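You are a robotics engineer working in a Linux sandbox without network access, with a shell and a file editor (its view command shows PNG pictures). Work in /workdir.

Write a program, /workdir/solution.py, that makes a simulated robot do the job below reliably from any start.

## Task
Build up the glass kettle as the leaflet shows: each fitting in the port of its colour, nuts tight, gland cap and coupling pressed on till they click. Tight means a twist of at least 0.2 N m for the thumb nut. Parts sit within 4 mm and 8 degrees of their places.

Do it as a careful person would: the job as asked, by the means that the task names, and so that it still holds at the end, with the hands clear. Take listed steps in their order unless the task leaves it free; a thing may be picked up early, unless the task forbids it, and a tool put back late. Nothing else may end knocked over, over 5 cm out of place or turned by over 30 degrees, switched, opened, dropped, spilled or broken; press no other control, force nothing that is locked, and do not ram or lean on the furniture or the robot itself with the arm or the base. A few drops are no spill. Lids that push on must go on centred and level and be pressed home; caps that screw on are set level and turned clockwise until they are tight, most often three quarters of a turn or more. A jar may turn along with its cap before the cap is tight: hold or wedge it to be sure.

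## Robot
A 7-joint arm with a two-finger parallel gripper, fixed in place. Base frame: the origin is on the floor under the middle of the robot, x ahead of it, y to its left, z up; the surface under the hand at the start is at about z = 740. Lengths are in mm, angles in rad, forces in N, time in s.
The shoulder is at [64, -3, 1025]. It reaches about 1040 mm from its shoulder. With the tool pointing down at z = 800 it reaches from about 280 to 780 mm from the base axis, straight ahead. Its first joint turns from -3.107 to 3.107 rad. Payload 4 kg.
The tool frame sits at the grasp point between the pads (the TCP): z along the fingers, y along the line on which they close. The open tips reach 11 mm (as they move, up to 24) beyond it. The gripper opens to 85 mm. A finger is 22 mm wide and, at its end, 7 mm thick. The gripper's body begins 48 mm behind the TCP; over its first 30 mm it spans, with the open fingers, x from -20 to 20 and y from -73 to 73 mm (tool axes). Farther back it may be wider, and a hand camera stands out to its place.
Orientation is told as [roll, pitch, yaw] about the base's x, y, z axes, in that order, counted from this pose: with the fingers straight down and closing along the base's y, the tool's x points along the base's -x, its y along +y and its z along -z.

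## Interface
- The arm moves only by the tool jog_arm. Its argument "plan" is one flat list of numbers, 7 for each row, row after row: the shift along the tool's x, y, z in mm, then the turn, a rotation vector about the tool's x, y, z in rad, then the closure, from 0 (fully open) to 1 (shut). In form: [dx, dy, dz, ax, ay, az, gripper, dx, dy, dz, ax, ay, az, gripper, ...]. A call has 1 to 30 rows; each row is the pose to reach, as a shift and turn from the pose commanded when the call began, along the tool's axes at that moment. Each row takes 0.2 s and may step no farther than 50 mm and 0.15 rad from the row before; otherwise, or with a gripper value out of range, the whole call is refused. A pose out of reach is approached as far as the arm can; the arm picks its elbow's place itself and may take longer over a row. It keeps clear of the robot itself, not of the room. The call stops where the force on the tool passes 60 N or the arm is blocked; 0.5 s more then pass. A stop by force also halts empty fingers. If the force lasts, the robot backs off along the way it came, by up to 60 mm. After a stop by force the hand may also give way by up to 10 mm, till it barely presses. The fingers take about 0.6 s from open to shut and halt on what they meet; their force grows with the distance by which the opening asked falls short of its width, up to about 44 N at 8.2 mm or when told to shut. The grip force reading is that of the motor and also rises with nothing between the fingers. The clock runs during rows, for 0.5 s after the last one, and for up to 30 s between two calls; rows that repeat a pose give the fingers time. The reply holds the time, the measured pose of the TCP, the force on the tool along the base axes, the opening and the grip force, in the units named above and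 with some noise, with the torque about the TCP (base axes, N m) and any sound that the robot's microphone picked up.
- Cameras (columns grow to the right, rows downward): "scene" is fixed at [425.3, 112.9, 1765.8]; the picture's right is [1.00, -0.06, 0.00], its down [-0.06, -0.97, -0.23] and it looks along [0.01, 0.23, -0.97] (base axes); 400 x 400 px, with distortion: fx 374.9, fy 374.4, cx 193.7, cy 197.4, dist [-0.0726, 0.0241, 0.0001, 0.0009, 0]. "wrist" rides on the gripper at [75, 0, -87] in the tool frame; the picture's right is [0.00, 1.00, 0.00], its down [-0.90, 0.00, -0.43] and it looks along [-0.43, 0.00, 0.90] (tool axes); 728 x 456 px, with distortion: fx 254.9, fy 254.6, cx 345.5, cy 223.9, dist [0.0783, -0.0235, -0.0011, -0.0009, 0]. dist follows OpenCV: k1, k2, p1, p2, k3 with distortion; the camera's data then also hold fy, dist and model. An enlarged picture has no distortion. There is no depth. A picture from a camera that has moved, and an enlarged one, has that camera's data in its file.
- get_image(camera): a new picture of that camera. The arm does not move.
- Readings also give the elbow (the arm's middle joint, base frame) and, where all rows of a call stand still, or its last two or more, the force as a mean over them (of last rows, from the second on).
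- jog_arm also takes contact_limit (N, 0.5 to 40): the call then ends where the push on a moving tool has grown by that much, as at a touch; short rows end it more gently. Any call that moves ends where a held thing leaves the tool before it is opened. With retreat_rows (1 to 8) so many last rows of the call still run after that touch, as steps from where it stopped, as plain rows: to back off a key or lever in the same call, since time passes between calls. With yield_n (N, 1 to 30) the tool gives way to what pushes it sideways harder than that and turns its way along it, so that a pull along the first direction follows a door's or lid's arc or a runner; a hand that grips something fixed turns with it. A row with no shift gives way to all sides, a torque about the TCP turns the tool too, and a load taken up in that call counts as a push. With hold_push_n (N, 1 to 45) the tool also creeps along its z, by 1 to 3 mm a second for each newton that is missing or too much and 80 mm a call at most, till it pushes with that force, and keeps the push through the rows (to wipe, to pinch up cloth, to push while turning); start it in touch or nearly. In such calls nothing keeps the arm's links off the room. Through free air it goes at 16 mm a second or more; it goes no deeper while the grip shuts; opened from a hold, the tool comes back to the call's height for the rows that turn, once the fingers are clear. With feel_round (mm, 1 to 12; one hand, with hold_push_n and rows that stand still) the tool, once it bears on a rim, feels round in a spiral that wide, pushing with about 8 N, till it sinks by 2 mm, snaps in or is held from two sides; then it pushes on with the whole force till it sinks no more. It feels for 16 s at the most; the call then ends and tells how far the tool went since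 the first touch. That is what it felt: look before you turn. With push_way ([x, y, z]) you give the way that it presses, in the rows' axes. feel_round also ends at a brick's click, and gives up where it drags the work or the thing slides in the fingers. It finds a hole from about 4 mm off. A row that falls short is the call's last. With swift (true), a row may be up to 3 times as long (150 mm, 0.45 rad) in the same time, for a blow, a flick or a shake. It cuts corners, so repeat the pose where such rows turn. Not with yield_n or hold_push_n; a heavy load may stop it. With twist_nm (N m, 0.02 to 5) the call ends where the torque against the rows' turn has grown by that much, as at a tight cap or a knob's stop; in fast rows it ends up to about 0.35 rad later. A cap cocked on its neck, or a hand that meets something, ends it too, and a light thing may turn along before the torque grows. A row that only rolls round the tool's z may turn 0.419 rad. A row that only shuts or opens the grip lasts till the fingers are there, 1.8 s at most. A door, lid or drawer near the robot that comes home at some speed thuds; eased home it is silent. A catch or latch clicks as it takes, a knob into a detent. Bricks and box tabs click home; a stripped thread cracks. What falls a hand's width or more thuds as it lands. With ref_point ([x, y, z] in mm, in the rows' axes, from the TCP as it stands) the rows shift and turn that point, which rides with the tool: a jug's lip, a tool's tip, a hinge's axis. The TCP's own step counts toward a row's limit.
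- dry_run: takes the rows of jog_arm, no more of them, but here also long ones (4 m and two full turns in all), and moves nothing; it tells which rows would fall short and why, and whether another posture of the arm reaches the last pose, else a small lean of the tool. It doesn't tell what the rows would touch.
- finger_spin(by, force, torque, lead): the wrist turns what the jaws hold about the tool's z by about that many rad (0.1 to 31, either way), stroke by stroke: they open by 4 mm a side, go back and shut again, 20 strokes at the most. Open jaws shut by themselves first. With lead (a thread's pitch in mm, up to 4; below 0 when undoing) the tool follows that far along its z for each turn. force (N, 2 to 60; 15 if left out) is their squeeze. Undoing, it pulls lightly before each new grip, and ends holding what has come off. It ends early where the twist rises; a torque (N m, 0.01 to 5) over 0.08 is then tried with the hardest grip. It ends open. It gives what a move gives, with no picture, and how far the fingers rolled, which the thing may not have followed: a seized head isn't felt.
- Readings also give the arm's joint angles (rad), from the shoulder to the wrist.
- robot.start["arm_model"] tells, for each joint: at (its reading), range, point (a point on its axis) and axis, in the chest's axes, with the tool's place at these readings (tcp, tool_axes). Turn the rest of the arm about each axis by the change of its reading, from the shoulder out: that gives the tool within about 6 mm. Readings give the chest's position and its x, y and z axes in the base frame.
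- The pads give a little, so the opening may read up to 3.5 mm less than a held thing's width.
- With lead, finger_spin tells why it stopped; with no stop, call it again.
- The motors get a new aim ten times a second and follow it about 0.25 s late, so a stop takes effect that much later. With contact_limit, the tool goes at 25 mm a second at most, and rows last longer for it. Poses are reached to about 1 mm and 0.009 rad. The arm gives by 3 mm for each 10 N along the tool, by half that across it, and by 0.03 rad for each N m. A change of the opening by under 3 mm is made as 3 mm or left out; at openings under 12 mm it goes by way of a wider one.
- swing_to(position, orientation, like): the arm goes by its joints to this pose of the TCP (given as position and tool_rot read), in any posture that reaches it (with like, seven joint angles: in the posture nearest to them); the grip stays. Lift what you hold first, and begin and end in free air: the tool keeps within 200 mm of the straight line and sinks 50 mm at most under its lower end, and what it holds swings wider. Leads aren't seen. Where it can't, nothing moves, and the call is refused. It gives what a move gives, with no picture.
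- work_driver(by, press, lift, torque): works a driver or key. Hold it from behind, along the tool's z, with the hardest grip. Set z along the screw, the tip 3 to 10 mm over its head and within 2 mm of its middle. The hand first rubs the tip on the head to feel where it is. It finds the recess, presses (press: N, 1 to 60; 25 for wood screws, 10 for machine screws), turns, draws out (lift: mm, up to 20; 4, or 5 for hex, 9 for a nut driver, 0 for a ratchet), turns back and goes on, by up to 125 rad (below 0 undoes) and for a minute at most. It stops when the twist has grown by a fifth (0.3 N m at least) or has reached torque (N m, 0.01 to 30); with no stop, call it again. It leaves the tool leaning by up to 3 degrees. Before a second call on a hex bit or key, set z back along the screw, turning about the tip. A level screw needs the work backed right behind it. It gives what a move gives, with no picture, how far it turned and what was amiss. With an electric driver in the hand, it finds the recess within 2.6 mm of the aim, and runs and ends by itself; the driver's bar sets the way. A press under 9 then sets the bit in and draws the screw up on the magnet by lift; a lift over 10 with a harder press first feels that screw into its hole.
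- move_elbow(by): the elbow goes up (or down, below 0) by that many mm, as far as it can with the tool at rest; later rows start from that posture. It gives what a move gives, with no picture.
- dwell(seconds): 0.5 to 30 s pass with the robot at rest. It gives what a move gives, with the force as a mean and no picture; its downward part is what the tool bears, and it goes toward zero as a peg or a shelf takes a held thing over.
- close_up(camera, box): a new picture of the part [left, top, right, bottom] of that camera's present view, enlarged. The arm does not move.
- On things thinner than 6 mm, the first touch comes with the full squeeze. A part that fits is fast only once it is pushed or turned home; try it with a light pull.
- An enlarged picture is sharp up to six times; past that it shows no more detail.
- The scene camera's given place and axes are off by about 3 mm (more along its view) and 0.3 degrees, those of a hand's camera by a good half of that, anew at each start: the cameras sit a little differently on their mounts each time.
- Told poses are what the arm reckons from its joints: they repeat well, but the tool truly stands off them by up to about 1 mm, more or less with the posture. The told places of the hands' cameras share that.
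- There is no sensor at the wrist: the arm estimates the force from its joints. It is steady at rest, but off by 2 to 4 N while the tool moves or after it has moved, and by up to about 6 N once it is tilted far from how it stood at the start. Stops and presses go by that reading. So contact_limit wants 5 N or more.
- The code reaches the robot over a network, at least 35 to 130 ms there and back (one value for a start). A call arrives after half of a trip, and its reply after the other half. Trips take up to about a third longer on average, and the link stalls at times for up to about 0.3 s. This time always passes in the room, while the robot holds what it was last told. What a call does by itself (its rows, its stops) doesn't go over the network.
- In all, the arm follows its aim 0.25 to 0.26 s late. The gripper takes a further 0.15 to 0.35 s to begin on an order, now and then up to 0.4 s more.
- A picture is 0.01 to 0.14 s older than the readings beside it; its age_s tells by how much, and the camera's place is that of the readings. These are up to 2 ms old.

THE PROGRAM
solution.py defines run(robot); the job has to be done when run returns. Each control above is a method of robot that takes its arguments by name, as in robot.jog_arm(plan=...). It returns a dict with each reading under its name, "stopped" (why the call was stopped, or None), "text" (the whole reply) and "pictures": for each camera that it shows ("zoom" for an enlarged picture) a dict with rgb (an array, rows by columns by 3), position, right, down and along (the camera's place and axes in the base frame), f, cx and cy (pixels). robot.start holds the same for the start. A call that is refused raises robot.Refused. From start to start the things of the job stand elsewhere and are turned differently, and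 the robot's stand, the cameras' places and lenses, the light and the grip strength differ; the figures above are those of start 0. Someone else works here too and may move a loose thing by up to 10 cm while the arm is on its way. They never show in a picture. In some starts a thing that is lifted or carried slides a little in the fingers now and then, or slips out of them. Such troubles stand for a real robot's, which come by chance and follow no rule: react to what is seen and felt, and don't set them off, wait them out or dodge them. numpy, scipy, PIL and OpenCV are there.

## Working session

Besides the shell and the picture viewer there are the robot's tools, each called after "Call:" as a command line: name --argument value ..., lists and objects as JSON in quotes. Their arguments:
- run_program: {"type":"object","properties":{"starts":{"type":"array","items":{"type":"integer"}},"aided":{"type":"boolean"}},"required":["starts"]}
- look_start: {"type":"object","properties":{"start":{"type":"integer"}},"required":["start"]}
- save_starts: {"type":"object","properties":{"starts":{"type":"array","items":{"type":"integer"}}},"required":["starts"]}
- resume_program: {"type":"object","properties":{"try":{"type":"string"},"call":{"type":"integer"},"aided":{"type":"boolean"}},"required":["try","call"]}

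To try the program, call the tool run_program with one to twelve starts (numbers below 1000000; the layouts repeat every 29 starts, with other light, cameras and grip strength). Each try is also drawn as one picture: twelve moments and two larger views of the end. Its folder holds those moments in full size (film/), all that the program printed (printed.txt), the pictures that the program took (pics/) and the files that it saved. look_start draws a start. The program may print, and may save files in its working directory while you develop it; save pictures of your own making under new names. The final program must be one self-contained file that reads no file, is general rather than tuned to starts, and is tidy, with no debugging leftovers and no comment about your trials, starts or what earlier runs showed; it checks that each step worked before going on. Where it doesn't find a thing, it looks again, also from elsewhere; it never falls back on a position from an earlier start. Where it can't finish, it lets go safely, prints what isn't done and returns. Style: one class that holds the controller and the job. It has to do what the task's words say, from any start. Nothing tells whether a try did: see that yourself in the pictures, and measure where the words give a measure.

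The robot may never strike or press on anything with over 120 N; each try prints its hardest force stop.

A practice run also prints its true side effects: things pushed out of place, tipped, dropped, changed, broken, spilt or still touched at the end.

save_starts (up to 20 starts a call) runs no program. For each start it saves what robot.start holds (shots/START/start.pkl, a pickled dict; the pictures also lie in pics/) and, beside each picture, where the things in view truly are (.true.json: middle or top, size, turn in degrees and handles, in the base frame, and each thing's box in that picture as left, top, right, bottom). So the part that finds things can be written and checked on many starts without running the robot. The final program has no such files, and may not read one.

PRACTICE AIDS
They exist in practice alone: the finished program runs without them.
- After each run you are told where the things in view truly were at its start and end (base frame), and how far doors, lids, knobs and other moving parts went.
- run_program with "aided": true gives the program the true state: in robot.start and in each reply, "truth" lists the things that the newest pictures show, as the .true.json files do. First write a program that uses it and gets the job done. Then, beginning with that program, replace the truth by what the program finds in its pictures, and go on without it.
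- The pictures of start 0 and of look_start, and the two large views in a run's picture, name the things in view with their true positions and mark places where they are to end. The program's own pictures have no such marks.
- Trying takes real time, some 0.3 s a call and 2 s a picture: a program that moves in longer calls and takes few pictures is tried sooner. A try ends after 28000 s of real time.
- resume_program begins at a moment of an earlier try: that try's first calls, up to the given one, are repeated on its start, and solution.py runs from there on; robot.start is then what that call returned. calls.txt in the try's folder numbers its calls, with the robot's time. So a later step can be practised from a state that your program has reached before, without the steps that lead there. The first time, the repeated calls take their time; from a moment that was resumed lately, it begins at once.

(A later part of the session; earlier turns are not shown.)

```bash
cd /workdir && cat dev/d_*.py dev/e_*.py
```

```text
# ---------------------------------------------------------------- finding things

# What marks a part in a picture: the mark's height on the part, and rings (map, inner, outer, weight).
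MARKS = {
    "plate": (10, ((DARK_MAP, 50, 59, 1), (DARK_MAP, 66, 80, -0.7), (RED_MAP, 22, 52, 3), (YELLOW_MAP, 22, 52, 3),
                   (BLUE_MAP, 22, 52, 3))),
    "ring": (12, ((RED_MAP, 45, 59, 1), (RED_MAP, 30, 41, -0.5), (RED_MAP, 63, 72, -0.5))),
    "coupling": (13, ((GREEN_MAP, 0, 10, 1), (GREEN_MAP, 16, 22, -1))),
    "stopper": (23, ((YELLOW_MAP, 0, 10, 1), (YELLOW_MAP, 16, 22, -1))),
    "nozzle": (24, ((BLUE_MAP, 0, 10, 1), (BLUE_MAP, 16, 22, -1))),
    "nut": (16, ((LIGHT_MAP, 5, 12, 1), (LIGHT_MAP, 15, 20, -1), (DARK_MAP, 0, 3.5, 0.3))),
    "funnel": (38.5, ((YELLOW_MAP, 0, 10, 1), (YELLOW_MAP, 16, 22, -1))),
    "pocket": (78, ((RED_MAP, 0, 10, 1), (RED_MAP, 16, 22, -1))),
    "condenser": (52, ((BLUE_MAP, 0, 11, 1), (BLUE_MAT_MAP, 0, 11, 1), (BLUE_MAP, 18, 26, -1),
                       (BLUE_MAT_MAP, 18, 26, -1))),
    "stirrer": (27, ((LIGHT_MAP, 0, 13, 1), (LIGHT_MAP, 26, 36, -1))),
    "thermometer": (84, ((LIGHT_MAP, 0, 13, 1), (DARK_MAP, 0, 13, 0.5), (LIGHT_MAP, 20, 27, -1),
                         (DARK_MAP, 20, 27, -0.5))),
    "cap": (10, ((DARK_MAP, 0, 12, 1), (DARK_MAP, 17, 23, -1))),
    "gland": (44, ((LIGHT_MAP, 6, 13, 1), (DARK_MAP, 0, 4.5, 1), (DARK_MAP, 6, 13, -1), (LIGHT_MAP, 22, 34, -0.5))),
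}
LOOKS = np.zeros((AIR, 8))
LOOKS[[RED, YELLOW, BLUE, GREEN], [RED_MAP, YELLOW_MAP, BLUE_MAP, GREEN_MAP]] = 1
LOOKS[[BLACK, HOLE, WHITE, STEEL, GLASS, BLADES], DARK_MAP] = 1, 1, 0.3, 0.6, 0.5, 0.3
LOOKS[[WHITE, STEEL, GLASS, BLADES, COIL], LIGHT_MAP] = 1, 1, 1, 1, 0.7
LOOKS[COIL, [BLUE_MAP, BLUE_MAT_MAP]] = 1
TEMPLATE_ANGLES = np.linspace(0, np.pi, 19)


def level_maps(view, grid, height):
    maps = colour_maps(view)
    return np.dstack([rectify(view, np.ascontiguousarray(maps[..., k:k + 4]), grid, height) for k in (0, 4)]) / np.float32(255)


def find_flange(views):
    """Likely places of the kettle's dark flange, the best first."""
    cell = 4.0
    grid = grid_round(np.array([400.0, 0.0]), np.eye(3), 700, 900, cell)
    total = 0
    for view in views:
        maps = level_maps(view, grid, 95)
        dark = maps[..., DARK_MAP]
        band = ring_mean(dark, 65, 79, cell) - (ring_mean(dark, 0, 55, cell) + ring_mean(dark, 88, 108, cell)) / 2
        total = total + (np.maximum(band, 0) * ring_mean(maps[..., MAT_MAP], 88, 108, cell)
                         * (0.3 + ring_mean(maps[..., LIGHT_MAP], 0, 55, cell)) * ring_mean(maps.sum(-1), 65, 79, cell))
    rows, columns = np.nonzero((total == ndimage.maximum_filter(total, 25)) & (total > 0.02))
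    return list(grid_points(grid, rows, columns, 0 * rows)[np.argsort(-total[rows, columns])])


def find_marks(views, grid, shapes, heights):
    """For each shape, the points where the views agree on its mark, the likeliest first."""
    volumes = {shape: [] for shape in shapes}
    for height in heights:
        maps = sum(level_maps(view, grid, height) for view in views)
        maps /= np.maximum(maps.sum(-1, keepdims=True), 1.5) + 0.3
        for shape in shapes:
            volumes[shape].append(np.int16(1000 * sum(weight * ring_mean(maps[..., k], inner, outer, grid[1])
                                                      for k, inner, outer, weight in MARKS[shape][1])))
    marks = {}
    for shape, volume in volumes.items():
        volume = np.array(volume) + np.linspace(0.9, 0, np.size(volume)).reshape(np.shape(volume))
        layers, rows, columns = np.nonzero((volume == ndimage.maximum_filter(volume, (7, 9, 9))) & (volume > 100))
        order = np.argsort(-volume[layers, rows, columns])
        marks[shape] = grid_points(grid, rows, columns, heights[layers])[order]
    return marks


@lru_cache(maxsize=None)
def templates_of(shape):
    """Sample points on and round a shape and their weights on the colour maps, for each angle of view."""
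    faces, length = SHAPES[shape], length_of(shape)
    radius = faces[:, [2, 4]].max()
    cell = max(0.7, np.sqrt(length * radius) / 60)
    all_points, all_weights = np.zeros((len(TEMPLATE_ANGLES), 200, 3)), np.zeros((len(TEMPLATE_ANGLES), 200, 8))
    for k, angle in enumerate(TEMPLATE_ANGLES):
        toward = np.array([np.sin(angle), 0, np.cos(angle)])
        half = length / 2 * abs(toward[0]) + radius * abs(toward[2]) + 8
        u, v = np.meshgrid(np.arange(-half, half, cell), np.arange(-radius - 8, radius + 8, cell))
        plane = (u[..., None] * np.cross(toward, [0, 1, 0]) + v[..., None] * [0, 1, 0]).reshape(-1, 3)
        rays = unit(plane - 420 * toward)
        eye = UP * length / 2 + 420 * toward
        distance, material = cast(faces, eye, rays)
        gap, nearest = ndimage.distance_transform_edt((material == AIR).reshape(u.shape), return_indices=True)
        nearest, gap = np.ravel_multi_index(tuple(nearest), u.shape).ravel(), gap.ravel() * cell
        points = eye + rays * distance[nearest, None]
        shares = np.sqrt(np.bincount(material, minlength=AIR + 1)[:AIR] * LOOKS.any(1))
        shares[[GLASS, BLADES, HOLE]] *= 0.6, 0.6, 2
        shares, used = shares / max(shares.sum(), 1), 0
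        for kind in np.flatnonzero(shares > 0.04):
            for sign, among in ((1, gap == 0), (-1, (gap > 2.5) & (gap < 7))):
                among = np.flatnonzero(among & (material[nearest] == kind))
                among = among[np.linspace(0, len(among) - 1, min(len(among), int(100 * shares[kind]))).astype(int)]
                all_points[k, used:used + len(among)] = points[among]
                all_weights[k, used:used + len(among)] = sign * shares[kind] * LOOKS[kind] / max(len(among), 1)
                used += len(among)
    return np.float32(all_points), np.float32(all_weights / 255)


def likeness(shape, feet, axes, views):
    """How much the views look like the shape standing on these feet along these axes."""
    points, weights = templates_of(shape)
    total = 0
    for view in views:
        toward = unit(view["eye"] - feet - axes * length_of(shape) / 2)
        nearest = np.round(np.arccos(np.clip((toward * axes).sum(1), -1, 1)) / TEMPLATE_ANGLES[1]).astype(int)
        samples = feet[:, None] + points[nearest] @ frame(axes, toward + 1e-6).transpose(0, 2, 1)
        maps = colour_maps(view)
        pixels = np.clip(project(view, samples)[0].round().astype(int), 0, np.array(maps.shape[1::-1]) - 1)
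        total = total + np.einsum("nkc,nkc->n", maps[pixels[..., 1], pixels[..., 0]], weights[nearest])
    return total / len(views)


def resemblance(shape, pose, view):
    """How well one view bears out a shape's edges and colours, allowing for the error of the camera's place."""
    pose, support = fit(shape, pose, [view], [1, 1, 1, 0.003, 0.003, 0.003], reach=1.5, finest=0.5)
    return support + likeness(shape, pose[0][None], pose[1][None, :, 2], [view])[0]


def lowest_point(shape, feet, axes):
    """Heights above the table of the lowest points of a shape."""
    radii, heights = SHAPES[shape][:, [2, 4]].ravel(), SHAPES[shape][:, [3, 5]].ravel()
    rise = axes[..., 2:]
    return feet[..., 2] - TABLE_Z + (heights * rise - radii * np.sqrt(np.maximum(1 - rise ** 2, 0))).min(-1)


def match_at(shape, mark, views, stance):
    """How much the views look like a shape with its mark near a point, at best, and at what pose.

    stance is 1 for upright, -1 for upside down and 0 for lying or leaning.
    """
    random = np.random.default_rng(0)
    height, length = MARKS[shape][0], length_of(shape)
    if stance:
        axes = np.tile(stance * UP, (40, 1))
        marks = mark + random.normal(0, 1, axes.shape) * [2, 2, 6]
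    else:
        level = heading(np.linspace(0, 2 * np.pi, int(length), endpoint=False))
        axes = unit(np.vstack([level + rise * UP for rise in (-0.1, 0.0, 0.1)] + [sphere(int(3 * length))]))
        axes = axes[np.abs(axes[:, 2]) < (0.95 if length > 80 else 0.35)]
        marks = mark + 0 * axes
        marks[:, 2] -= np.clip(lowest_point(shape, marks - axes * height, axes) - 3, -15, 15) * (np.abs(axes[:, 2]) < 0.3)
    shifts = {"condenser": (-26, -13, 0, 13, 26), "stirrer": (-14, 0, 14), "gland": (0, 18)}.get(shape, (0,))
    marks, axes = np.vstack([marks + shift * axes for shift in shifts]), np.tile(axes, (len(shifts), 1))
    for scatter in (3.5, 2.5, 1.5, 1.0, 0.0):
        feet = marks - axes * height
        lowest = lowest_point(shape, feet, axes)
        scores = (likeness(shape, feet, axes, views) + 0.02 * np.minimum(lowest + 2, 0)
                  - 0.003 * np.clip(lowest - 2, 0, 10 if stance > 0 else 40))
        best = np.argsort(-scores)[:8]
        if not scatter:
            return scores[best[0]], (feet[best[0]], frame(axes[best[0]]))
        parents = np.repeat(best, 12)
        tilt = random.normal(0, scatter / max(length / 2, 40), (len(parents), 3)) * (stance == 0)
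        marks = np.vstack([marks[best], marks[parents] + random.normal(0, scatter, (len(parents), 3))])
        axes = np.vstack([axes[best], unit(axes[parents] + tilt)])


def plate_at(centre, views):
    """The pose of the head plate near a point, turned as its coloured ports tell."""
    grid = grid_round(centre, np.eye(3), 52, 52, 2.0)
    maps = sum(level_maps(view, grid, centre[2] - TABLE_Z + 12) for view in views)
    rows, columns = np.indices(maps.shape[:2]) - 26
    places = (columns + 1j * rows) * (np.hypot(rows, columns) < 26)
    spin = sum((maps[..., colour] * places).sum() * (port[0] - 1j * port[1]) for colour, port in PORTS.items())
    return centre - 10 * UP, turn(UP * np.angle(spin))


def middle_of(shape, pose):
    return placed(pose, UP * length_of(shape) / 2)


def depth_in(shape, pose, points):
    """How deep points lie within a shape's outer surface; below zero outside of it."""
    local = placed(inverse(pose), points)[..., None, :]
    x, y, r0, h0, r1, h1, _ = SHAPES[shape].T
    height = np.clip(local[..., 2], np.minimum(h0, h1), np.maximum(h0, h1))
    share = (height - h0) / (h1 - h0)
    radius = np.where(np.abs(h1 - h0) < 0.1, np.maximum(r0, r1), r0 + share * (r1 - r0))
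    across = np.hypot(local[..., 0] - x, local[..., 1] - y)
    depth = np.where(shape == "ring", 8 - np.abs(across - 52), radius - across)
    outside = np.hypot(np.minimum(depth, 0), local[..., 2] - height)
    return np.where(outside > 0, -outside, depth).max(-1)


def views_of(point, views, kettle, count):
    """The views that show a point best."""
    def shows(view):
        way = point + np.linspace(0.02, 0.4, 12)[:, None] * (view["eye"] - point)
        hidden = (np.hypot(*(way - kettle[0])[:, :2].T) < 83) & (np.abs(way[:, 2] - kettle[0][2] - 60) < 45)
        return (in_picture(view, project(view, point)[0], 12) and not behind_hand(view, point[None])[0]
                and (not hidden.any() or np.hypot(*(point - kettle[0])[:2]) < 60))

    return sorted(filter(shows, views), key=lambda view: np.linalg.norm(view["eye"] - point) / view["f"]
                  / unit(view["eye"] - point)[2])[:count]


def sightings(shape, marks, views, kettle, known):
    """Poses near the marks that the views bear out as this shape, each with its merit, the best first."""
    for other, pose in known:
        marks = marks[depth_in(other, pose, marks) < -3]
    matches = []
    for mark in marks[:{"plate": 2, "ring": 2, "stirrer": 40, "thermometer": 30}.get(shape, 12)]:
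        chosen = views_of(mark, views, kettle, 4)
        if len(chosen) < 2:
            continue
        if shape in ("plate", "ring"):
            pose = plate_at(mark, chosen) if shape == "plate" else (mark, np.eye(3))
            matches.append((0.5, (pose[0] * [1, 1, 0] + TABLE_Z * UP, pose[1]), chosen, 1))
        else:
            matches += [(*match_at(shape, mark, chosen, stance), chosen, stance) for stance in (1, 0, -1)]
    found = []
    for stance, count in ((1, 7), (0, 10 if shape in ("stirrer", "thermometer") else 4), (-1, 2)):
        for score, pose, chosen, _ in sorted((m for m in matches if m[3] == stance), key=lambda m: -m[0])[:count]:
            tilt = 0.01 if stance and shape != "ring" else 0.04
            pose, support = fit(shape, pose, chosen, [3, 3, 3, tilt, tilt, 0.06], search=4, reach=3, finest=1.3,
                                others=known)
            found.append((score + support + 0.12 * (stance > 0), pose))
    found.sort(key=lambda entry: -entry[0])
    return [(merit, pose) for k, (merit, pose) in enumerate(found)
            if not any(np.linalg.norm(middle_of(shape, pose) - middle_of(shape, better)) < 10
                       and angle_between(pose[1][:, 2], better[1][:, 2]) < 0.3 for _, better in found[:k])]


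# ---------------------------------------------------------------- the other things on the bench

LEVELS = np.arange(0.0, 290.0, 6.0)
UNSEEN_HEIGHT = 280.0


def silhouettes(view, parts, margin=3.0):
    """Mask of the pixels that these parts cover."""
    mask = np.zeros(view["rgb"].shape[:2], np.uint8)
    circle = heading(np.arange(24) * np.pi / 12)
    for shape, pose in parts:
        faces = body_of(shape)
        faces[:, [2, 4]] += margin + 5 * (shape in ("funnel", "condenser"))
        for x, y, r0, h0, r1, h1, _ in faces:
            rims = np.vstack([[x, y, h0 - margin] + r0 * circle, [x, y, h1 + margin] + r1 * circle])
            pixels = np.clip(project(view, placed(pose, rims))[0], -2e4, 2e4)
            cv2.fillConvexPoly(mask, cv2.convexHull(pixels.astype(np.int32)), 1)
    return mask


def height_map(views, grid, parts):
    """How high things other than the known parts stand.

    Nothing stands where a view sees past onto the mat; below that, a thing's top is where the views agree best.
    Returns the heights and where the mat lies bare.
    """
    evidence = []
    for view in views:
        maps = colour_maps(dict(view))
        mat = (maps[..., MAT_MAP].astype(int) + maps[..., BLUE_MAT_MAP] > 150).astype(np.uint8)
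        mat = cv2.erode(cv2.morphologyEx(mat, cv2.MORPH_CLOSE, np.ones((3, 3))), np.ones((3, 3)))
        telling = open_part(view) * (1 - silhouettes(view, parts))
        grey = cv2.GaussianBlur(np.log(view["rgb"] @ view["gains"] / 60 + 1), (0, 0), view["f"] / 220)
        evidence.append(np.uint8(70 * np.dstack([open_part(view), telling, mat * telling, grey * telling]) + 0.5))
    heights = np.zeros(grid[2][::-1], np.float32)
    covered, least = np.ones(heights.shape, bool), np.full(heights.shape, np.inf)
    for level in LEVELS:
        layers = np.stack([rectify(view, image, grid, level) for view, image in zip(views, evidence)])
        seen, telling, mat, grey = layers.transpose(3, 0, 1, 2) / np.float32(70)
        count = telling.sum(0)
        covered &= mat.sum(0) < 0.6 + 0.1 * count
        if level == 0:
            front = ndimage.median_filter(ndimage.binary_opening(~covered, np.ones((5, 5))).argmax(0), 61)
            bench = np.arange(len(heights))[:, None] >= front
            bare = ~covered & bench
            covered &= count > 0.25 * seen.sum(0)
            heights[seen.sum(0) < 1.5] = UNSEEN_HEIGHT
        spread = np.abs(grey - telling * grey.sum(0) / (count + 1e-3)).sum(0)
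        discord = ((cv2.GaussianBlur(spread, (0, 0), 4) + 0.03)
                   / (cv2.GaussianBlur(np.maximum(count - 1, 0), (0, 0), 4) + 0.1) - level / 1e4)
        better = covered & (discord < least) & (count > 1.5)
        heights[better], least[better] = level, discord[better]
    return ndimage.grey_opening(ndimage.median_filter(heights, 3) * bench, (2, 2)), bare


def points_of(heights, grid):
    """Points on the tops and the walls of a height map."""
    rows, columns = np.indices(heights.shape)
    lowest = ndimage.minimum_filter(heights, 3)
    points = []
    for drop in np.arange(0, LEVELS[-1], 18):
        wall = (heights - drop > lowest) & ((drop == 0) | ((rows + columns) % 3 == 0))
        taken = wall | ((heights > 0) & (drop == 0) & (rows % 5 == 0) & (columns % 5 == 0))
        points.append(grid_points(grid, rows[taken], columns[taken], heights[taken] - drop - 3))
    return np.vstack(points)


# ---------------------------------------------------------------- the job and its grips

# In the leaflet's order: what takes the part, its foot's place there, how far above that its way in begins,
# and how far above that it comes to rest until it is screwed or pressed home.
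JOB = {
    "ring": ("kettle", (0, 0, 100), 24, 0),
    "stirrer": ("kettle", (0, 0, 26), 90, 0),
    "plate": ("kettle", (0, 0, 112), 94, 0),
    "nut 1": ("kettle", STUDS[0] + 122 * UP, 18, 7.5),
    "nut 2": ("kettle", STUDS[1] + 122 * UP, 18, 7.5),
    "nut 3": ("kettle", STUDS[2] + 122 * UP, 18, 7.5),
    "gland": ("plate", (0, 0, 22.5), 71.5, 0),
    "cap": ("gland", (0, 0, 37), 34.5, 7),
    "coupling": ("stirrer", (0, 0, 165), 15, 7.5),
    "pocket": ("plate", PORTS[RED] - 42 * UP, 68, 0),
    "thermometer": ("pocket", (0, 0, 12), 72, 0),
    "funnel": ("plate", PORTS[YELLOW] - 8 * UP, 34, 0),
    "stopper": ("funnel", (0, 0, 115), 14, 0),
    "condenser": ("plate", PORTS[BLUE] + 4 * UP, 22, 0),
    "nozzle": ("condenser", (0, 0, 112), 14, 0),
}
NUTS = ("nut 1", "nut 2", "nut 3")
SNAPPING = ("cap", "coupling")
SLIM = ("stirrer", "pocket", "thermometer", "funnel", "condenser")
SHAFT_FOOT = 165.0
THREAD_PITCH = 1.25

# Sections that the pads may take: lowest and highest point, radius, and the drawback of holding there.
SECTIONS = {
    "ring": ((2, 12, 8, 0),), "stirrer": ((140, 178, 5, 0), (110, 150, 5, 0), (80, 120, 5, 0), (50, 90, 5, 0.2)),
    "plate": ((26, 44, 13.4, 0),), "nut": ((2, 17, 12.7, 0),), "gland": ((21, 37, 13, 0),), "cap": ((0, 13, 13, 0),),
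    "coupling": ((3, 22, 11, 0),), "pocket": ((68, 84, 12, 0), (49, 65, 9, 0.6)),
    "thermometer": ((78, 90, 17, 0), (25, 60, 2.5, 0.6)), "funnel": ((72, 103, 17, 0.1), (111, 129, 12, 0)),
    "stopper": ((14, 28, 11, 0),), "condenser": ((107, 126, 12, 0), (52, 78, 16, 0.6)), "nozzle": ((14, 27, 11, 0),),
}


def on_pads(points, width):
    """Which points in the tool frame lie safely between the pads."""
    behind_tip = finger_reach(width) - points[:, 2]
    return (np.abs(points[:, 0]) <= 11) & (behind_tip >= 2.5) & (behind_tip <= 38)


@lru_cache(maxsize=None)
def grips_of(shape):
    """Ways to hold a shape, each with its drawback, the tool's pose on it, the width and the tool's lean to it."""
    grips = []
    leans = np.radians((0, 15, 30, 45, 60, 75, 90, 135) if shape in SLIM else (0, 15, 30, 45, 135))
    for (low, high, radius, flaw), lean, side in itertools.product(SECTIONS[shape], leans, (1, -1)):
        width, tip = 2 * radius, finger_reach(2 * radius) * UP
        axis = np.array([-side * np.sin(lean), 0, -np.cos(lean)])
        outward = np.array([side * np.cos(lean), 0, -np.sin(lean)])
        feet = [(tip + np.sin(lean) * (10 * outward - 11 * axis) - (low + rise) * axis, 0.0)
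                for rise in (0, 2.5, 5) if lean < 0.8 and (lean or side > 0)]
        for bite in (6, 8, 10, 14, 20) if lean > (0.3 if shape in SLIM else 0.6) else ():
            line = tip - [11 * np.sign(outward[0]), 0, 0] + bite * outward + np.arange(-40, 40)[:, None] * axis
            middle = line[on_pads(line, width)].mean(0)
            feet += [(middle - ((low + high) / 2 + rise) * axis, 3 / bite - 0.15) for rise in (0, 3.5)]
        for foot, shallow in feet:
            touch = on_pads(foot + np.arange(low, high)[:, None] * axis, width).sum()
            part = (foot + [0, 52 * (shape == "ring"), 0], frame(axis, outward))
            if touch >= 5 and (shape == "ring" or gap_between(hand_boxes(width + 1), placed(part, surface_of(shape))) > 0):
                drawback = flaw + shallow + 5 / min(touch, 18) + (0.4 if shape in SLIM else 1.0) * lean + 0.3 * (side < 0)
                grips.append({"drawback": drawback, "tool": inverse(part), "width": width, "lean": lean})
    return grips


def resting_pose(shape, middle, direction, lying):
    """How a part rests on the bench, either standing or lying with its top towards a direction."""
    axes = unit(heading(direction) + np.linspace(-0.3, 0.3, 61)[:, None] * UP) if lying else UP[None]
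    feet = np.r_[middle[:2], TABLE_Z] - axes * length_of(shape) / 2
    lowest = lowest_point(shape, feet, axes)
    return feet[lowest.argmax()] - lowest.max() * UP, frame(axes[lowest.argmax()], UP + heading(direction) / 9)


def standing(pose):
    """The pose set exactly upright."""
    return pose[0], frame(UP, pose[1][:, 0])


def tilt_of(pose):
    return angle_between(pose[1][:, 2], UP)


def above(pose, height):
    return pose[0] + height * UP, pose[1]


def rolled(pose, angle):
    return pose[0], pose[1] @ turn(UP * angle)
```

```bash
cd /workdir && cat dev/f_*.py dev/g_*.py
```

```text
class KettleBuilder:
    """The arm's controller and the job."""

    def __init__(self, robot):
        self.robot = robot
        start = robot.start
        model, chest = start["arm_model"], np.array(start["chest position"])
        self.zero = np.array(model["at"])
        self.limits = np.array(model["range"])
        self.joint_points = np.array(model["point"]) + chest
        self.joint_axes = unit(model["axis"])
        self.zero_tool = (np.array(model["tcp"]) + chest, np.array(model["tool_axes"]).T)
        self.base = self.joint_points[0] * [1, 1, 0]
        self.lens = start["pictures"]["wrist"]
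        self.gains = balance_of([self.lens])
        self.mount = np.zeros(6)
        self.opening = OPEN
        self.held = None
        self.loose = {}
        self.fitted = {}
        self.missed = []
        self.setbacks = 0
        self.random = np.random.default_rng(0)
        self.scenery = np.zeros((0, 3))
        self.bare_spots = np.zeros((0, 3))
        self.note(start)

    # ------------------------------------------------------------ the arm

    def note(self, reply):
        """Takes in the readings of a reply; raises LookupError if the held part is gone."""
        self.tool = (np.array(reply["position"], float),
                     Rotation.from_euler("xyz", reply["tool_rot"]).as_matrix() @ TOOL_DOWN)
        self.joints = np.array(reply["joint angles"])
        self.width = reply["width"]
        if self.held and ("left the tool" in (reply["stopped"] or "") or self.width < self.held["width"] - 4.5):
            name, self.held = self.held["name"], None
            self.missed.append((name, self.tool[0]))
            raise LookupError(f"the {name} slipped out of the fingers")
        return reply

    def jog(self, rows, **options):
        """Runs rows of shifts and turns; raises LookupError if the hand runs into something unawares."""
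        closure = float(np.clip(1 - self.opening / OPEN, 0, 1))
        reply = self.note(self.robot.jog_arm(plan=[float(x) for row in rows for x in (*row, closure)], **options))
        if not options and reply["stopped"] and np.any(rows):
            if "force" in reply["stopped"] or "blocked" in reply["stopped"]:
                raise LookupError("the hand ran into something")
        return reply

    def forward(self, joints):
        """Tool poses, and the joints' points and axes, for rows of joint angles."""
        count = len(joints)
        shift, rotation = np.zeros((count, 3)), np.tile(np.eye(3), (count, 1, 1))
        points, axes = [], []
        for k, (point, axis) in enumerate(zip(self.joint_points, self.joint_axes)):
            points.append(shift + rotation @ point)
            axes.append(rotation @ axis)
            rotation = rotation @ turn(np.outer(joints[:, k] - self.zero[k], axis))
            shift = points[-1] - rotation @ point
        return shift + rotation @ self.zero_tool[0], rotation @ self.zero_tool[1], np.stack(points, 1), np.stack(axes, 1)

    def solve(self, positions, rotations, joints, rounds=25):
        """Joint angles for tool poses, from a guess whose elbow swivel is kept, and how far they keep from trouble."""
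        joints = np.array(joints, float)
        for _ in range(rounds):
            at, turned, points, axes = self.forward(joints)
            error = np.hstack([(positions - at) / 300, turn_of(rotations @ turned.transpose(0, 2, 1))])
            if np.abs(error).max() < 5e-4:
                break
            columns = np.concatenate([np.cross(axes, at[:, None] - points) / 300, axes], -1)
            columns[:, 2] = 0
            step = columns @ np.linalg.solve(columns.transpose(0, 2, 1) @ columns + 1e-3 * np.eye(6), error[..., None])
            joints += step[..., 0] / np.maximum(1, np.abs(step).max(1) / 0.6)
        margin = np.minimum(joints - self.limits[:, 0], self.limits[:, 1] - joints).min(1)
        margin = np.minimum.reduce([margin, joints[:, 3] - 0.2, joints[:, 5] - 0.1, joints[:, 1] + 0.7])
        return joints, np.where(np.abs(error).max(1) < 3e-3, margin, -1.0)

    def postures(self, tools):
        """The elbow-up posture for each tool pose, and how awkward it is (infinite where there is none)."""
        positions, rotations = (np.array([tool[k] for tool in tools]) for k in (0, 1))
        guess = np.tile([0.0, 0.5, 0.0, 1.4, 0.0, 1.2, 0.0], (len(tools), 1))
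        guess[:, 0] = azimuth((positions - WRIST_LENGTH * rotations[:, :, 2] - self.base).T)
        guess[:, 6] = wrap(azimuth(rotations[:, :, 0].T) - guess[:, 0])
        joints = self.solve(positions, rotations, guess)[0]
        flipped = wrap(joints[:, 5]) < 0
        joints[flipped] = (joints[flipped] + [0, 0, 0, 0, np.pi, 0, np.pi]) * [1, 1, 1, 1, 1, -1, 1]
        joints, margin = self.solve(positions, rotations, wrap(joints), 6)
        return joints, np.where(margin > 0.08, 4 * np.maximum(0.4 - margin, 0) + 0.1 * np.abs(joints[:, 4]), np.inf)

    def follow(self, tools, step=45.0, settle=0, **options):
        """Takes the tool through these poses; returns the last reply."""
        path = [self.tool]
        for position, rotation in tools:
            last_position, last_rotation = path[-1]
            swing = turn_of(rotation @ last_rotation.T)
            count = int(max(np.linalg.norm(position - last_position) / step, np.linalg.norm(swing) / 0.135)) + 1
            path += [(last_position + (position - last_position) * k / count, turn(swing * k / count) @ last_rotation)
                     for k in range(1, count + 1)]
        path = path[1:] + path[-1:] * settle
        reference = self.tool
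        while True:
            rows, path = path[:30], path[30:]
            shifts = [compose(inverse(reference), pose) for pose in rows]
            reply = self.jog([(*shift, *turn_of(rotation)) for shift, rotation in shifts], **options)
            if reply["stopped"] or not path:
                return reply
            reference = rows[-1]

    def move(self, tool, **options):
        return self.follow([tool], **options)

    def rise(self, height, **options):
        return self.move(above(self.tool, height), **options)

    def set_opening(self, opening):
        self.opening = float(np.clip(opening, 0, OPEN))
        return self.jog(np.zeros((1, 6)))

    def roll(self, angle, advance=0.0, **options):
        """Turns the hand about its own axis, clockwise as seen from the wrist, and moves it along that axis."""
        shares = np.linspace(0, 1, int(abs(angle) / 0.4) + 2)[1:]
        return self.jog(np.outer(shares, (0, 0, advance, 0, 0, angle)), **options)

    def swing(self, tool, joints):
        try:
            self.note(self.robot.swing_to(
                position=tool[0].tolist(), like=joints.tolist(),
                orientation=Rotation.from_matrix(tool[1] @ TOOL_DOWN).as_euler("xyz").tolist()))
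        except self.robot.Refused:
            return False
        return True

    def joint_path(self, first, last):
        """Tool poses along a straight line between two postures, spaced to fit the arm's rows."""
        positions, rotations = self.forward(np.linspace(first, last, 200))[:2]
        effort = np.maximum(np.linalg.norm(np.diff(positions, axis=0), axis=1) / 42,
                            np.linalg.norm(turn_of(rotations[1:] @ rotations[:-1].transpose(0, 2, 1)), axis=1) / 0.115)
        effort = np.r_[0, np.cumsum(effort)]
        picks = np.searchsorted(effort, np.linspace(0, effort[-1], int(effort[-1]) + 2)[1:-1])
        return [(positions[k], rotations[k]) for k in picks]

    def parts(self, *but):
        """Shapes and poses of the kettle and of the parts that aren't in the hand."""
        return [(shape_of(name), pose) for name, pose in {**self.fitted, **self.loose}.items() if name not in but]

    def obstacles(self, *but):
        return np.vstack([self.scenery] + [placed(pose, surface_of(shape)) for shape, pose in self.parts(*but)])

    def room_at(self, tool, points):
        """How far the hand and what it holds would keep from these points and the table."""
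        room = clearance(tool, hand_boxes(self.opening + 9), points)
        if self.held:
            room = min(room, clearance(compose(tool, self.held["pose"]), box_of(shape_of(self.held["name"])), points))
        return room

    def raised(self, tool, joints, height):
        """A pose that the arm reaches at some height over a tool pose, or as nearly over it as can be."""
        outward = (tool[0] - WRIST_LENGTH * tool[1][:, 2] - self.base) * [1, 1, 0]
        pull = unit(outward) * np.sign(450 - np.linalg.norm(outward))
        positions = tool[0] + max(height - tool[0][2], 0) * UP + np.arange(0, 300, 20)[:, None] * pull
        postures, margin = self.solve(positions, np.tile(tool[1], (15, 1, 1)), np.tile(joints, (15, 1)))
        best = np.argmax(margin > 0.03)
        return (positions[best], tool[1]), postures[best]

    def travel(self, tool):
        """Takes the hand to a pose, over everything that stands in its way."""
        joints, points = self.postures([tool])[0][0], self.obstacles()
        for height in np.arange(min(self.tool[0][2], tool[0][2]), TABLE_Z + 600, 35):
            (first, start), (last, end) = self.raised(self.tool, self.joints, height), self.raised(tool, joints, height)
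            path = [first] + self.joint_path(start, end) + [last]
            if all(self.room_at(pose, points) > 25 for pose in path):
                break
        if np.abs(end - start).max() < 0.5:
            return self.follow(path + [tool], settle=1)
        self.move(first)
        line = unit(last[0] - first[0])
        stray = max(np.linalg.norm(np.cross(pose[0] - first[0], line)) for pose in path)
        if stray > 180 or not self.swing(last, end):
            self.follow(path[1:])
            if np.abs(self.joints - end).max() > 0.3:
                self.swing(last, end)
        return self.move(tool, settle=1)

    def easiest(self, tools, room=10.0):
        """Of these tool poses, the one with room round it that the arm takes most easily."""
        if not tools:
            return None
        joints, cost = self.postures(tools)
        cost += 0.25 * np.abs(joints - self.joints).max(1)
        points = self.obstacles()
        return next((tools[k] for k in np.argsort(cost)
                     if np.isfinite(cost[k]) and self.room_at(tools[k], points) > room), None)

    # ------------------------------------------------------------ the camera

    def camera_at(self, tool):
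        eye, axes = compose(tool, (CAMERA_AT, camera_axes()))
        return {"eye": eye, "axes": axes, "f": self.lens["f"], "centre": np.array([self.lens["cx"], self.lens["cy"]])}

    def picture(self, points, border=0.0):
        """An enlarged picture from the hand's camera that shows these points and so many mm round them."""
        pixels, depth = project(self.camera_at(self.tool), np.atleast_2d(points))
        size = np.array(self.lens["rgb"].shape[1::-1], float)
        pad = (border * self.lens["f"] / depth)[:, None]
        low, high = (pixels - pad).min(0), (pixels + pad).max(0)
        half = size / 2 * np.clip(((high - low) / size).max(), 1 / 6, 1)
        centre = np.clip((low + high) / 2, half, size - half)
        box = np.r_[centre - half, centre + half].round().astype(int).tolist()
        picture = self.robot.close_up(camera="wrist", box=box)["pictures"]["zoom"]
        return make_view(picture, self.gains, self.mount, self.width)

    def viewpoints(self, eye, target):
        """Tool poses that put the camera at eye and see the target clear of the fingers."""
        sight = unit(target - eye)
        tools = []
        for yaw in np.arange(16) * np.pi / 8:
            for clear in (0.2, 0.45):
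                rotation = frame(sight, -heading(yaw)) @ turn([0, CAMERA_LEAN - clear, 0])
                if rotation[2, 2] < -0.45:
                    tools.append((eye - rotation @ CAMERA_AT, rotation))
        return tools

    def look_from(self, eye, target, border):
        """A picture of a target from an eye point, or from as near to it as the arm gets."""
        outward = unit((eye - self.base) * [1, 1, 0])
        for pull in np.arange(0, 300, 35) * np.sign(520 - (eye - self.base) @ outward):
            tool = self.easiest(self.viewpoints(eye + pull * outward, target), room=30)
            if tool:
                self.travel(tool)
                return [self.picture(target, border)]
        return []

    def step_aside(self, tool):
        """Takes the hand to a little above and aside of a pose, for a second line of sight."""
        sideways = azimuth(tool[1][:, 1])
        for height in (40, 90, 140):
            for angles in ((0, np.pi), (np.pi / 2, -np.pi / 2, 0.8, -0.8, 2.3, -2.3)):
                aside = self.easiest([(tool[0] + height * UP + 70 * heading(sideways + a), tool[1]) for a in angles], 20)
                if aside:
                    return self.travel(aside)

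    def two_views(self, tool, points, border):
        """Pictures from a little aside of a tool pose and from the pose itself, where the hand stays."""
        views = [self.picture(points, border)] if self.step_aside(tool) else []
        self.travel(tool)
        return views + [self.picture(points, border)]

    def look_down_on(self, points, border):
        """Two pictures of something on the kettle, with the hand upright and clear of all that is fitted."""
        top = max(placed(pose, UP * length_of(shape_of(name)))[2] for name, pose in self.fitted.items())
        middle = points.mean(0)
        over = np.r_[middle[:2], max(top + 50, points[:, 2].max() + 85)]
        return self.two_views((over, tool_down(azimuth(over - self.base) + np.pi)), points, border)

    # ------------------------------------------------------------ finding and measuring

    def find_kettle(self):
        """Finds the kettle and learns from it how the hand's camera sits on its mount."""
        pictures = self.robot.start["pictures"]
        views = [make_view(pictures["wrist"], self.gains, self.mount, OPEN)]
        for aside in (-0.9, 0.9, 0.0):
            scene = pictures["scene"]
            for centre in find_flange(views + [make_view(scene, balance_of([scene]))])[:2]:
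                if self.calibrate(centre):
                    return
            self.travel((self.base + 400 * heading(aside) + (TABLE_Z + 380) * UP, tool_down(aside + np.pi)))
            pictures = self.robot.get_image(camera="scene")["pictures"]
            views.append(make_view(self.robot.get_image(camera="wrist")["pictures"]["wrist"], self.gains, self.mount, OPEN))
        raise RuntimeError("the kettle isn't to be found")

    def calibrate(self, centre):
        outward = azimuth(centre - self.base)
        over = self.easiest([(centre + 300 * UP, tool_down(outward + np.pi))])
        if not over:
            return False
        self.travel(over)
        views = [self.picture(centre + 100 * UP, 115)]
        pose = (centre, turn(UP * (outward - np.pi / 2)))
        pose = fit("kettle", pose, views, [10, 10, 0.5, 0.001, 0.001, 0.001], search=20, reach=3)[0]
        pose, support = max((fit("kettle", rolled(pose, angle), views, [1, 1, 0.5, 0.001, 0.001, 0.1], reach=4)
                             for angle in np.radians(np.arange(-54, 60, 6))), key=lambda result: result[1])
        if support < 0.4:
            return False
        pose, views = (np.r_[pose[0][:2], TABLE_Z], pose[1]), []
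        for roll in (0.0, -2.0, 2.0):
            over = (pose[0] + 270 * UP, tool_down(outward + np.pi + roll))
            self.travel(over)
            views.append(self.picture(pose[0] + 100 * UP, 105))
            self.rise(-90, settle=1)
            views.append(self.picture(pose[0] + 100 * UP, 95))
            self.rise(90)
        for reach in (5.0, 1.5):
            pose, support = fit("kettle", pose, views, [5, 5, 0.02, 0.003, 0.003, 0.03], reach=reach, mount=self.mount,
                                about=np.zeros(3))
        self.fitted["kettle"] = pose
        return support > 0.4

    def survey(self):
        """Looks over the whole bench for the loose parts and for what else stands there."""
        kettle, close, wide = self.fitted["kettle"], [], []
        for row, y in enumerate((-220, -50, 120)):
            for x in (-300, -100, 100, 300)[::(-1) ** row]:
                target = placed(kettle, [0.85 * x, 0.8 * y, 0])
                eye = placed(kettle, [x, y, 440]) + 45 * (self.setbacks > 0) * heading(2.4 * self.setbacks)
                close += self.look_from(eye, target, 205)
                wide.append(self.picture(target, 2000))
        self.loose = {}
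        self.identify(close, grid_round(placed(kettle, [0, -10, 0]), kettle[1], 420, 300, 2.5))
        grid = grid_round(kettle[0], kettle[1], 650, 450, 3.0)
        heights, bare = height_map(close + wide, grid, self.parts())
        self.scenery = points_of(heights, grid)
        rows, columns = np.nonzero(ndimage.binary_erosion(bare, iterations=8)[::8, ::8])
        self.bare_spots = grid_points(grid, 8 * rows, 8 * columns, 0 * rows)

    def candidates(self, views, grid):
        """The shapes and poses that the views suggest for the parts that are unaccounted for."""
        wanted = [shape_of(name) for name in JOB if name not in self.fitted and name not in self.loose]
        marks = find_marks(views, grid, [shape for shape in MARKS if shape in wanted], np.arange(6.0, 140.0, 6.0))
        known, candidates = self.parts(), []
        for shape in marks:
            found, count = sightings(shape, marks[shape], views, self.fitted["kettle"], known), wanted.count(shape)
            bar = found[:count][-1][0] - 0.4 if found else 0.0
            found = [(merit, pose) for merit, pose in found[:count + 7] if merit > max(bar, 0.7)]
            known += [(shape, pose) for merit, pose in found[:count] if merit > 1.35 or len(found) <= count]
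            candidates += [(shape, pose) for _, pose in found]
        return candidates

    def identify(self, views, grid):
        """Looks closely at what the views suggest, from where they were taken, and notes the parts that are there."""
        candidates = [(shape, pose, views_of(middle_of(shape, pose), views, self.fitted["kettle"], 3), [])
                      for shape, pose in self.candidates([dict(view) for view in views], grid)]
        for view in views[::-1]:
            due = [entry for entry in candidates if any(view is other for other in entry[2])]
            if due:
                self.travel(view["tool"])
            for shape, pose, _, enlarged in due:
                enlarged.append(self.picture(placed(pose, surface_of(shape)), 20))
        for shape in MARKS:
            misses = np.array([point for name, point in self.missed if shape_of(name) == shape]).reshape(-1, 3)
            found = [self.judge(shape, pose, [dict(view) for view in enlarged])
                     for other, pose, _, enlarged in candidates if other == shape and len(enlarged) > 1]
            found = [(merit + 0.15 * (tilt_of(pose) < 0.1)
                      - 0.15 * (np.linalg.norm(misses - middle_of(shape, pose), axis=1) < 15).sum(), pose)
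                     for merit, pose in found]
            for merit, pose in sorted(found, key=lambda entry: -entry[0]):
                names = [name for name in JOB if shape_of(name) == shape and name not in {**self.fitted, **self.loose}]
                mark = placed(pose, MARKS[shape][0] * UP)
                if names and merit > 0.8 - 0.05 * self.setbacks and all(depth_in(*part, mark) < -1 for part in self.parts()):
                    self.loose[names[0]] = pose
                    self.scenery = self.scenery[depth_in(shape, pose, self.scenery) < -12]

    def look_for(self, name):
        """Looks for a part round where it was last missed, and failing that all over the bench."""
        places = [point for missed, point in self.missed if missed == name]
        if places:
            centre, views = np.r_[places[-1][:2], TABLE_Z], []
            for angle in azimuth(centre - self.base) + np.pi / 4 * np.array([1, 3, 5, 7]) + 0.4 * len(places):
                views += self.look_from(centre + 110 * heading(angle) + 400 * UP, centre, 190)
            self.identify(views, grid_round(centre, np.eye(3), 190, 190, 2.5))
        if name not in self.loose:
            self.survey()
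        if name not in self.loose:
            raise LookupError(f"the {name} isn't to be found")

    def measure(self, name, pose, views, slack=4.0, sink=None, tilt=0.0005, roll=0.002, within=None):
        """The pose of a part that stands about here, and the share of its edges that the views bear out.

        The part may be off by slack across its axis and by sink along it; within names what it is a piece of.
        """
        shape, others = shape_of(name), self.parts(name, within)
        if self.held:
            others.append((shape_of(self.held["name"]), compose(self.tool, self.held["pose"])))
        others = [other for other in others if np.linalg.norm(other[1][0] - pose[0]) < 250]
        spread = [slack, slack, sink or slack, tilt, tilt, roll]
        pose = fit(shape, pose, views, spread, search=1.5 * max(spread), reach=2.5, finest=1.0, others=others, axes=pose[1])[0]
        return fit(shape, pose, views, spread, reach=1.0, finest=0.5, others=others, axes=pose[1])

    def judge(self, name, pose, views):
        """How well the views bear out a loose part at about this pose, and its measured pose."""
        shape = shape_of(name)
        if tilt_of(pose) < 0.1 and shape != "ring":
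            pose = self.measure(name, standing(pose), views, slack=5.0, roll=0.05)[0]
        else:
            pose = self.measure(name, pose, views, slack=5.0, tilt=0.05)[0]
        merit = np.mean([resemblance(shape, pose, view) for view in views])
        sunk = min(lowest_point(shape, pose[0], pose[1][:, 2]) + 1.0, 0.0)
        sight = views[-1]["eye"] - middle_of(shape, pose)
        return merit, (pose[0] - sunk * sight / sight[2], pose[1])

    def measure_loose(self, name, views):
        """Measures a loose part closely; raises LookupError if the views don't show it where it was."""
        merit, pose = self.judge(name, self.loose[name], views)
        if merit < 0.7:
            self.miss(name)
            raise LookupError(f"the {name} isn't where it was")
        self.loose[name] = pose

    def miss(self, name):
        self.missed.append((name, middle_of(shape_of(name), self.loose.pop(name))))

    def measure_shaft(self, views, slack, sink=0.05):
        """Notes how the stirrer leans, from the top of its shaft; returns the top's pose and its support."""
        stirrer = self.fitted["stirrer"]
        top, support = self.measure("shaft", (placed(stirrer, SHAFT_FOOT * UP), stirrer[1]), views, slack, sink,
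                                    within="stirrer")
        if support > 0.35:
            self.fitted["stirrer"] = (stirrer[0], frame(top[0] - stirrer[0]))
        return top, support

    def measure_held(self):
        """Notes how the part lies in the fingers, from a new picture."""
        shape, pose = shape_of(self.held["name"]), compose(self.tool, self.held["pose"])
        points = placed(pose, surface_of(shape))
        view = self.picture(np.vstack([points, pose[0] - 15 * UP]), 20)
        pose, pads = compose(self.tool, self.held["pose"]), placed(self.tool, UP * (finger_reach(self.width) - 8))
        about, closing = placed(inverse(pose), pads), self.tool[1][:, 1]

        def fit_from(start, spread, depth_axis):
            for search, reach, finest in ((2.5, 1.5, 0.8), (0.0, 0.8, 0.4)):
                start, support = fit(shape, start, [view], spread, search, reach, finest, about=about,
                                     axes=frame(depth_axis, closing))
            return start, support

        swing = 0.01 if shape in SLIM + ("ring", "plate") else 0.001
        sight = np.cross(closing, np.cross(middle_of(shape, pose) - view["eye"], closing))
        best, support = fit_from(pose, [0.3, 1.2, 0.03, swing, 0.001, 0.001], sight)
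        if support < 0.3 or np.linalg.norm(placed(best, about) - pads) > 1.8:
            down = unit(np.cross(closing, np.cross(-UP, closing)))
            tries = []
            for drop, angle in itertools.product((0, 4, 8, 12, 17), (0, 0.1, -0.1, 0.22, -0.22, 0.36, -0.36)):
                axes = turn(angle * closing) @ pose[1]
                tries.append(fit_from((pads + drop * down - axes @ about, axes),
                                      [0.3, 1.5 if shape in SLIM else 0.05, 2.0, 0.03, 0.001, 0.001], down))
            slid, slid_support = max(tries, key=lambda result: result[1])
            if slid_support > support + 0.03:
                best, support = slid, slid_support
        if support < 0.2:
            raise LookupError(f"the {self.held['name']} lies askew in the fingers")
        self.held["pose"] = compose(inverse(self.tool), best)
```

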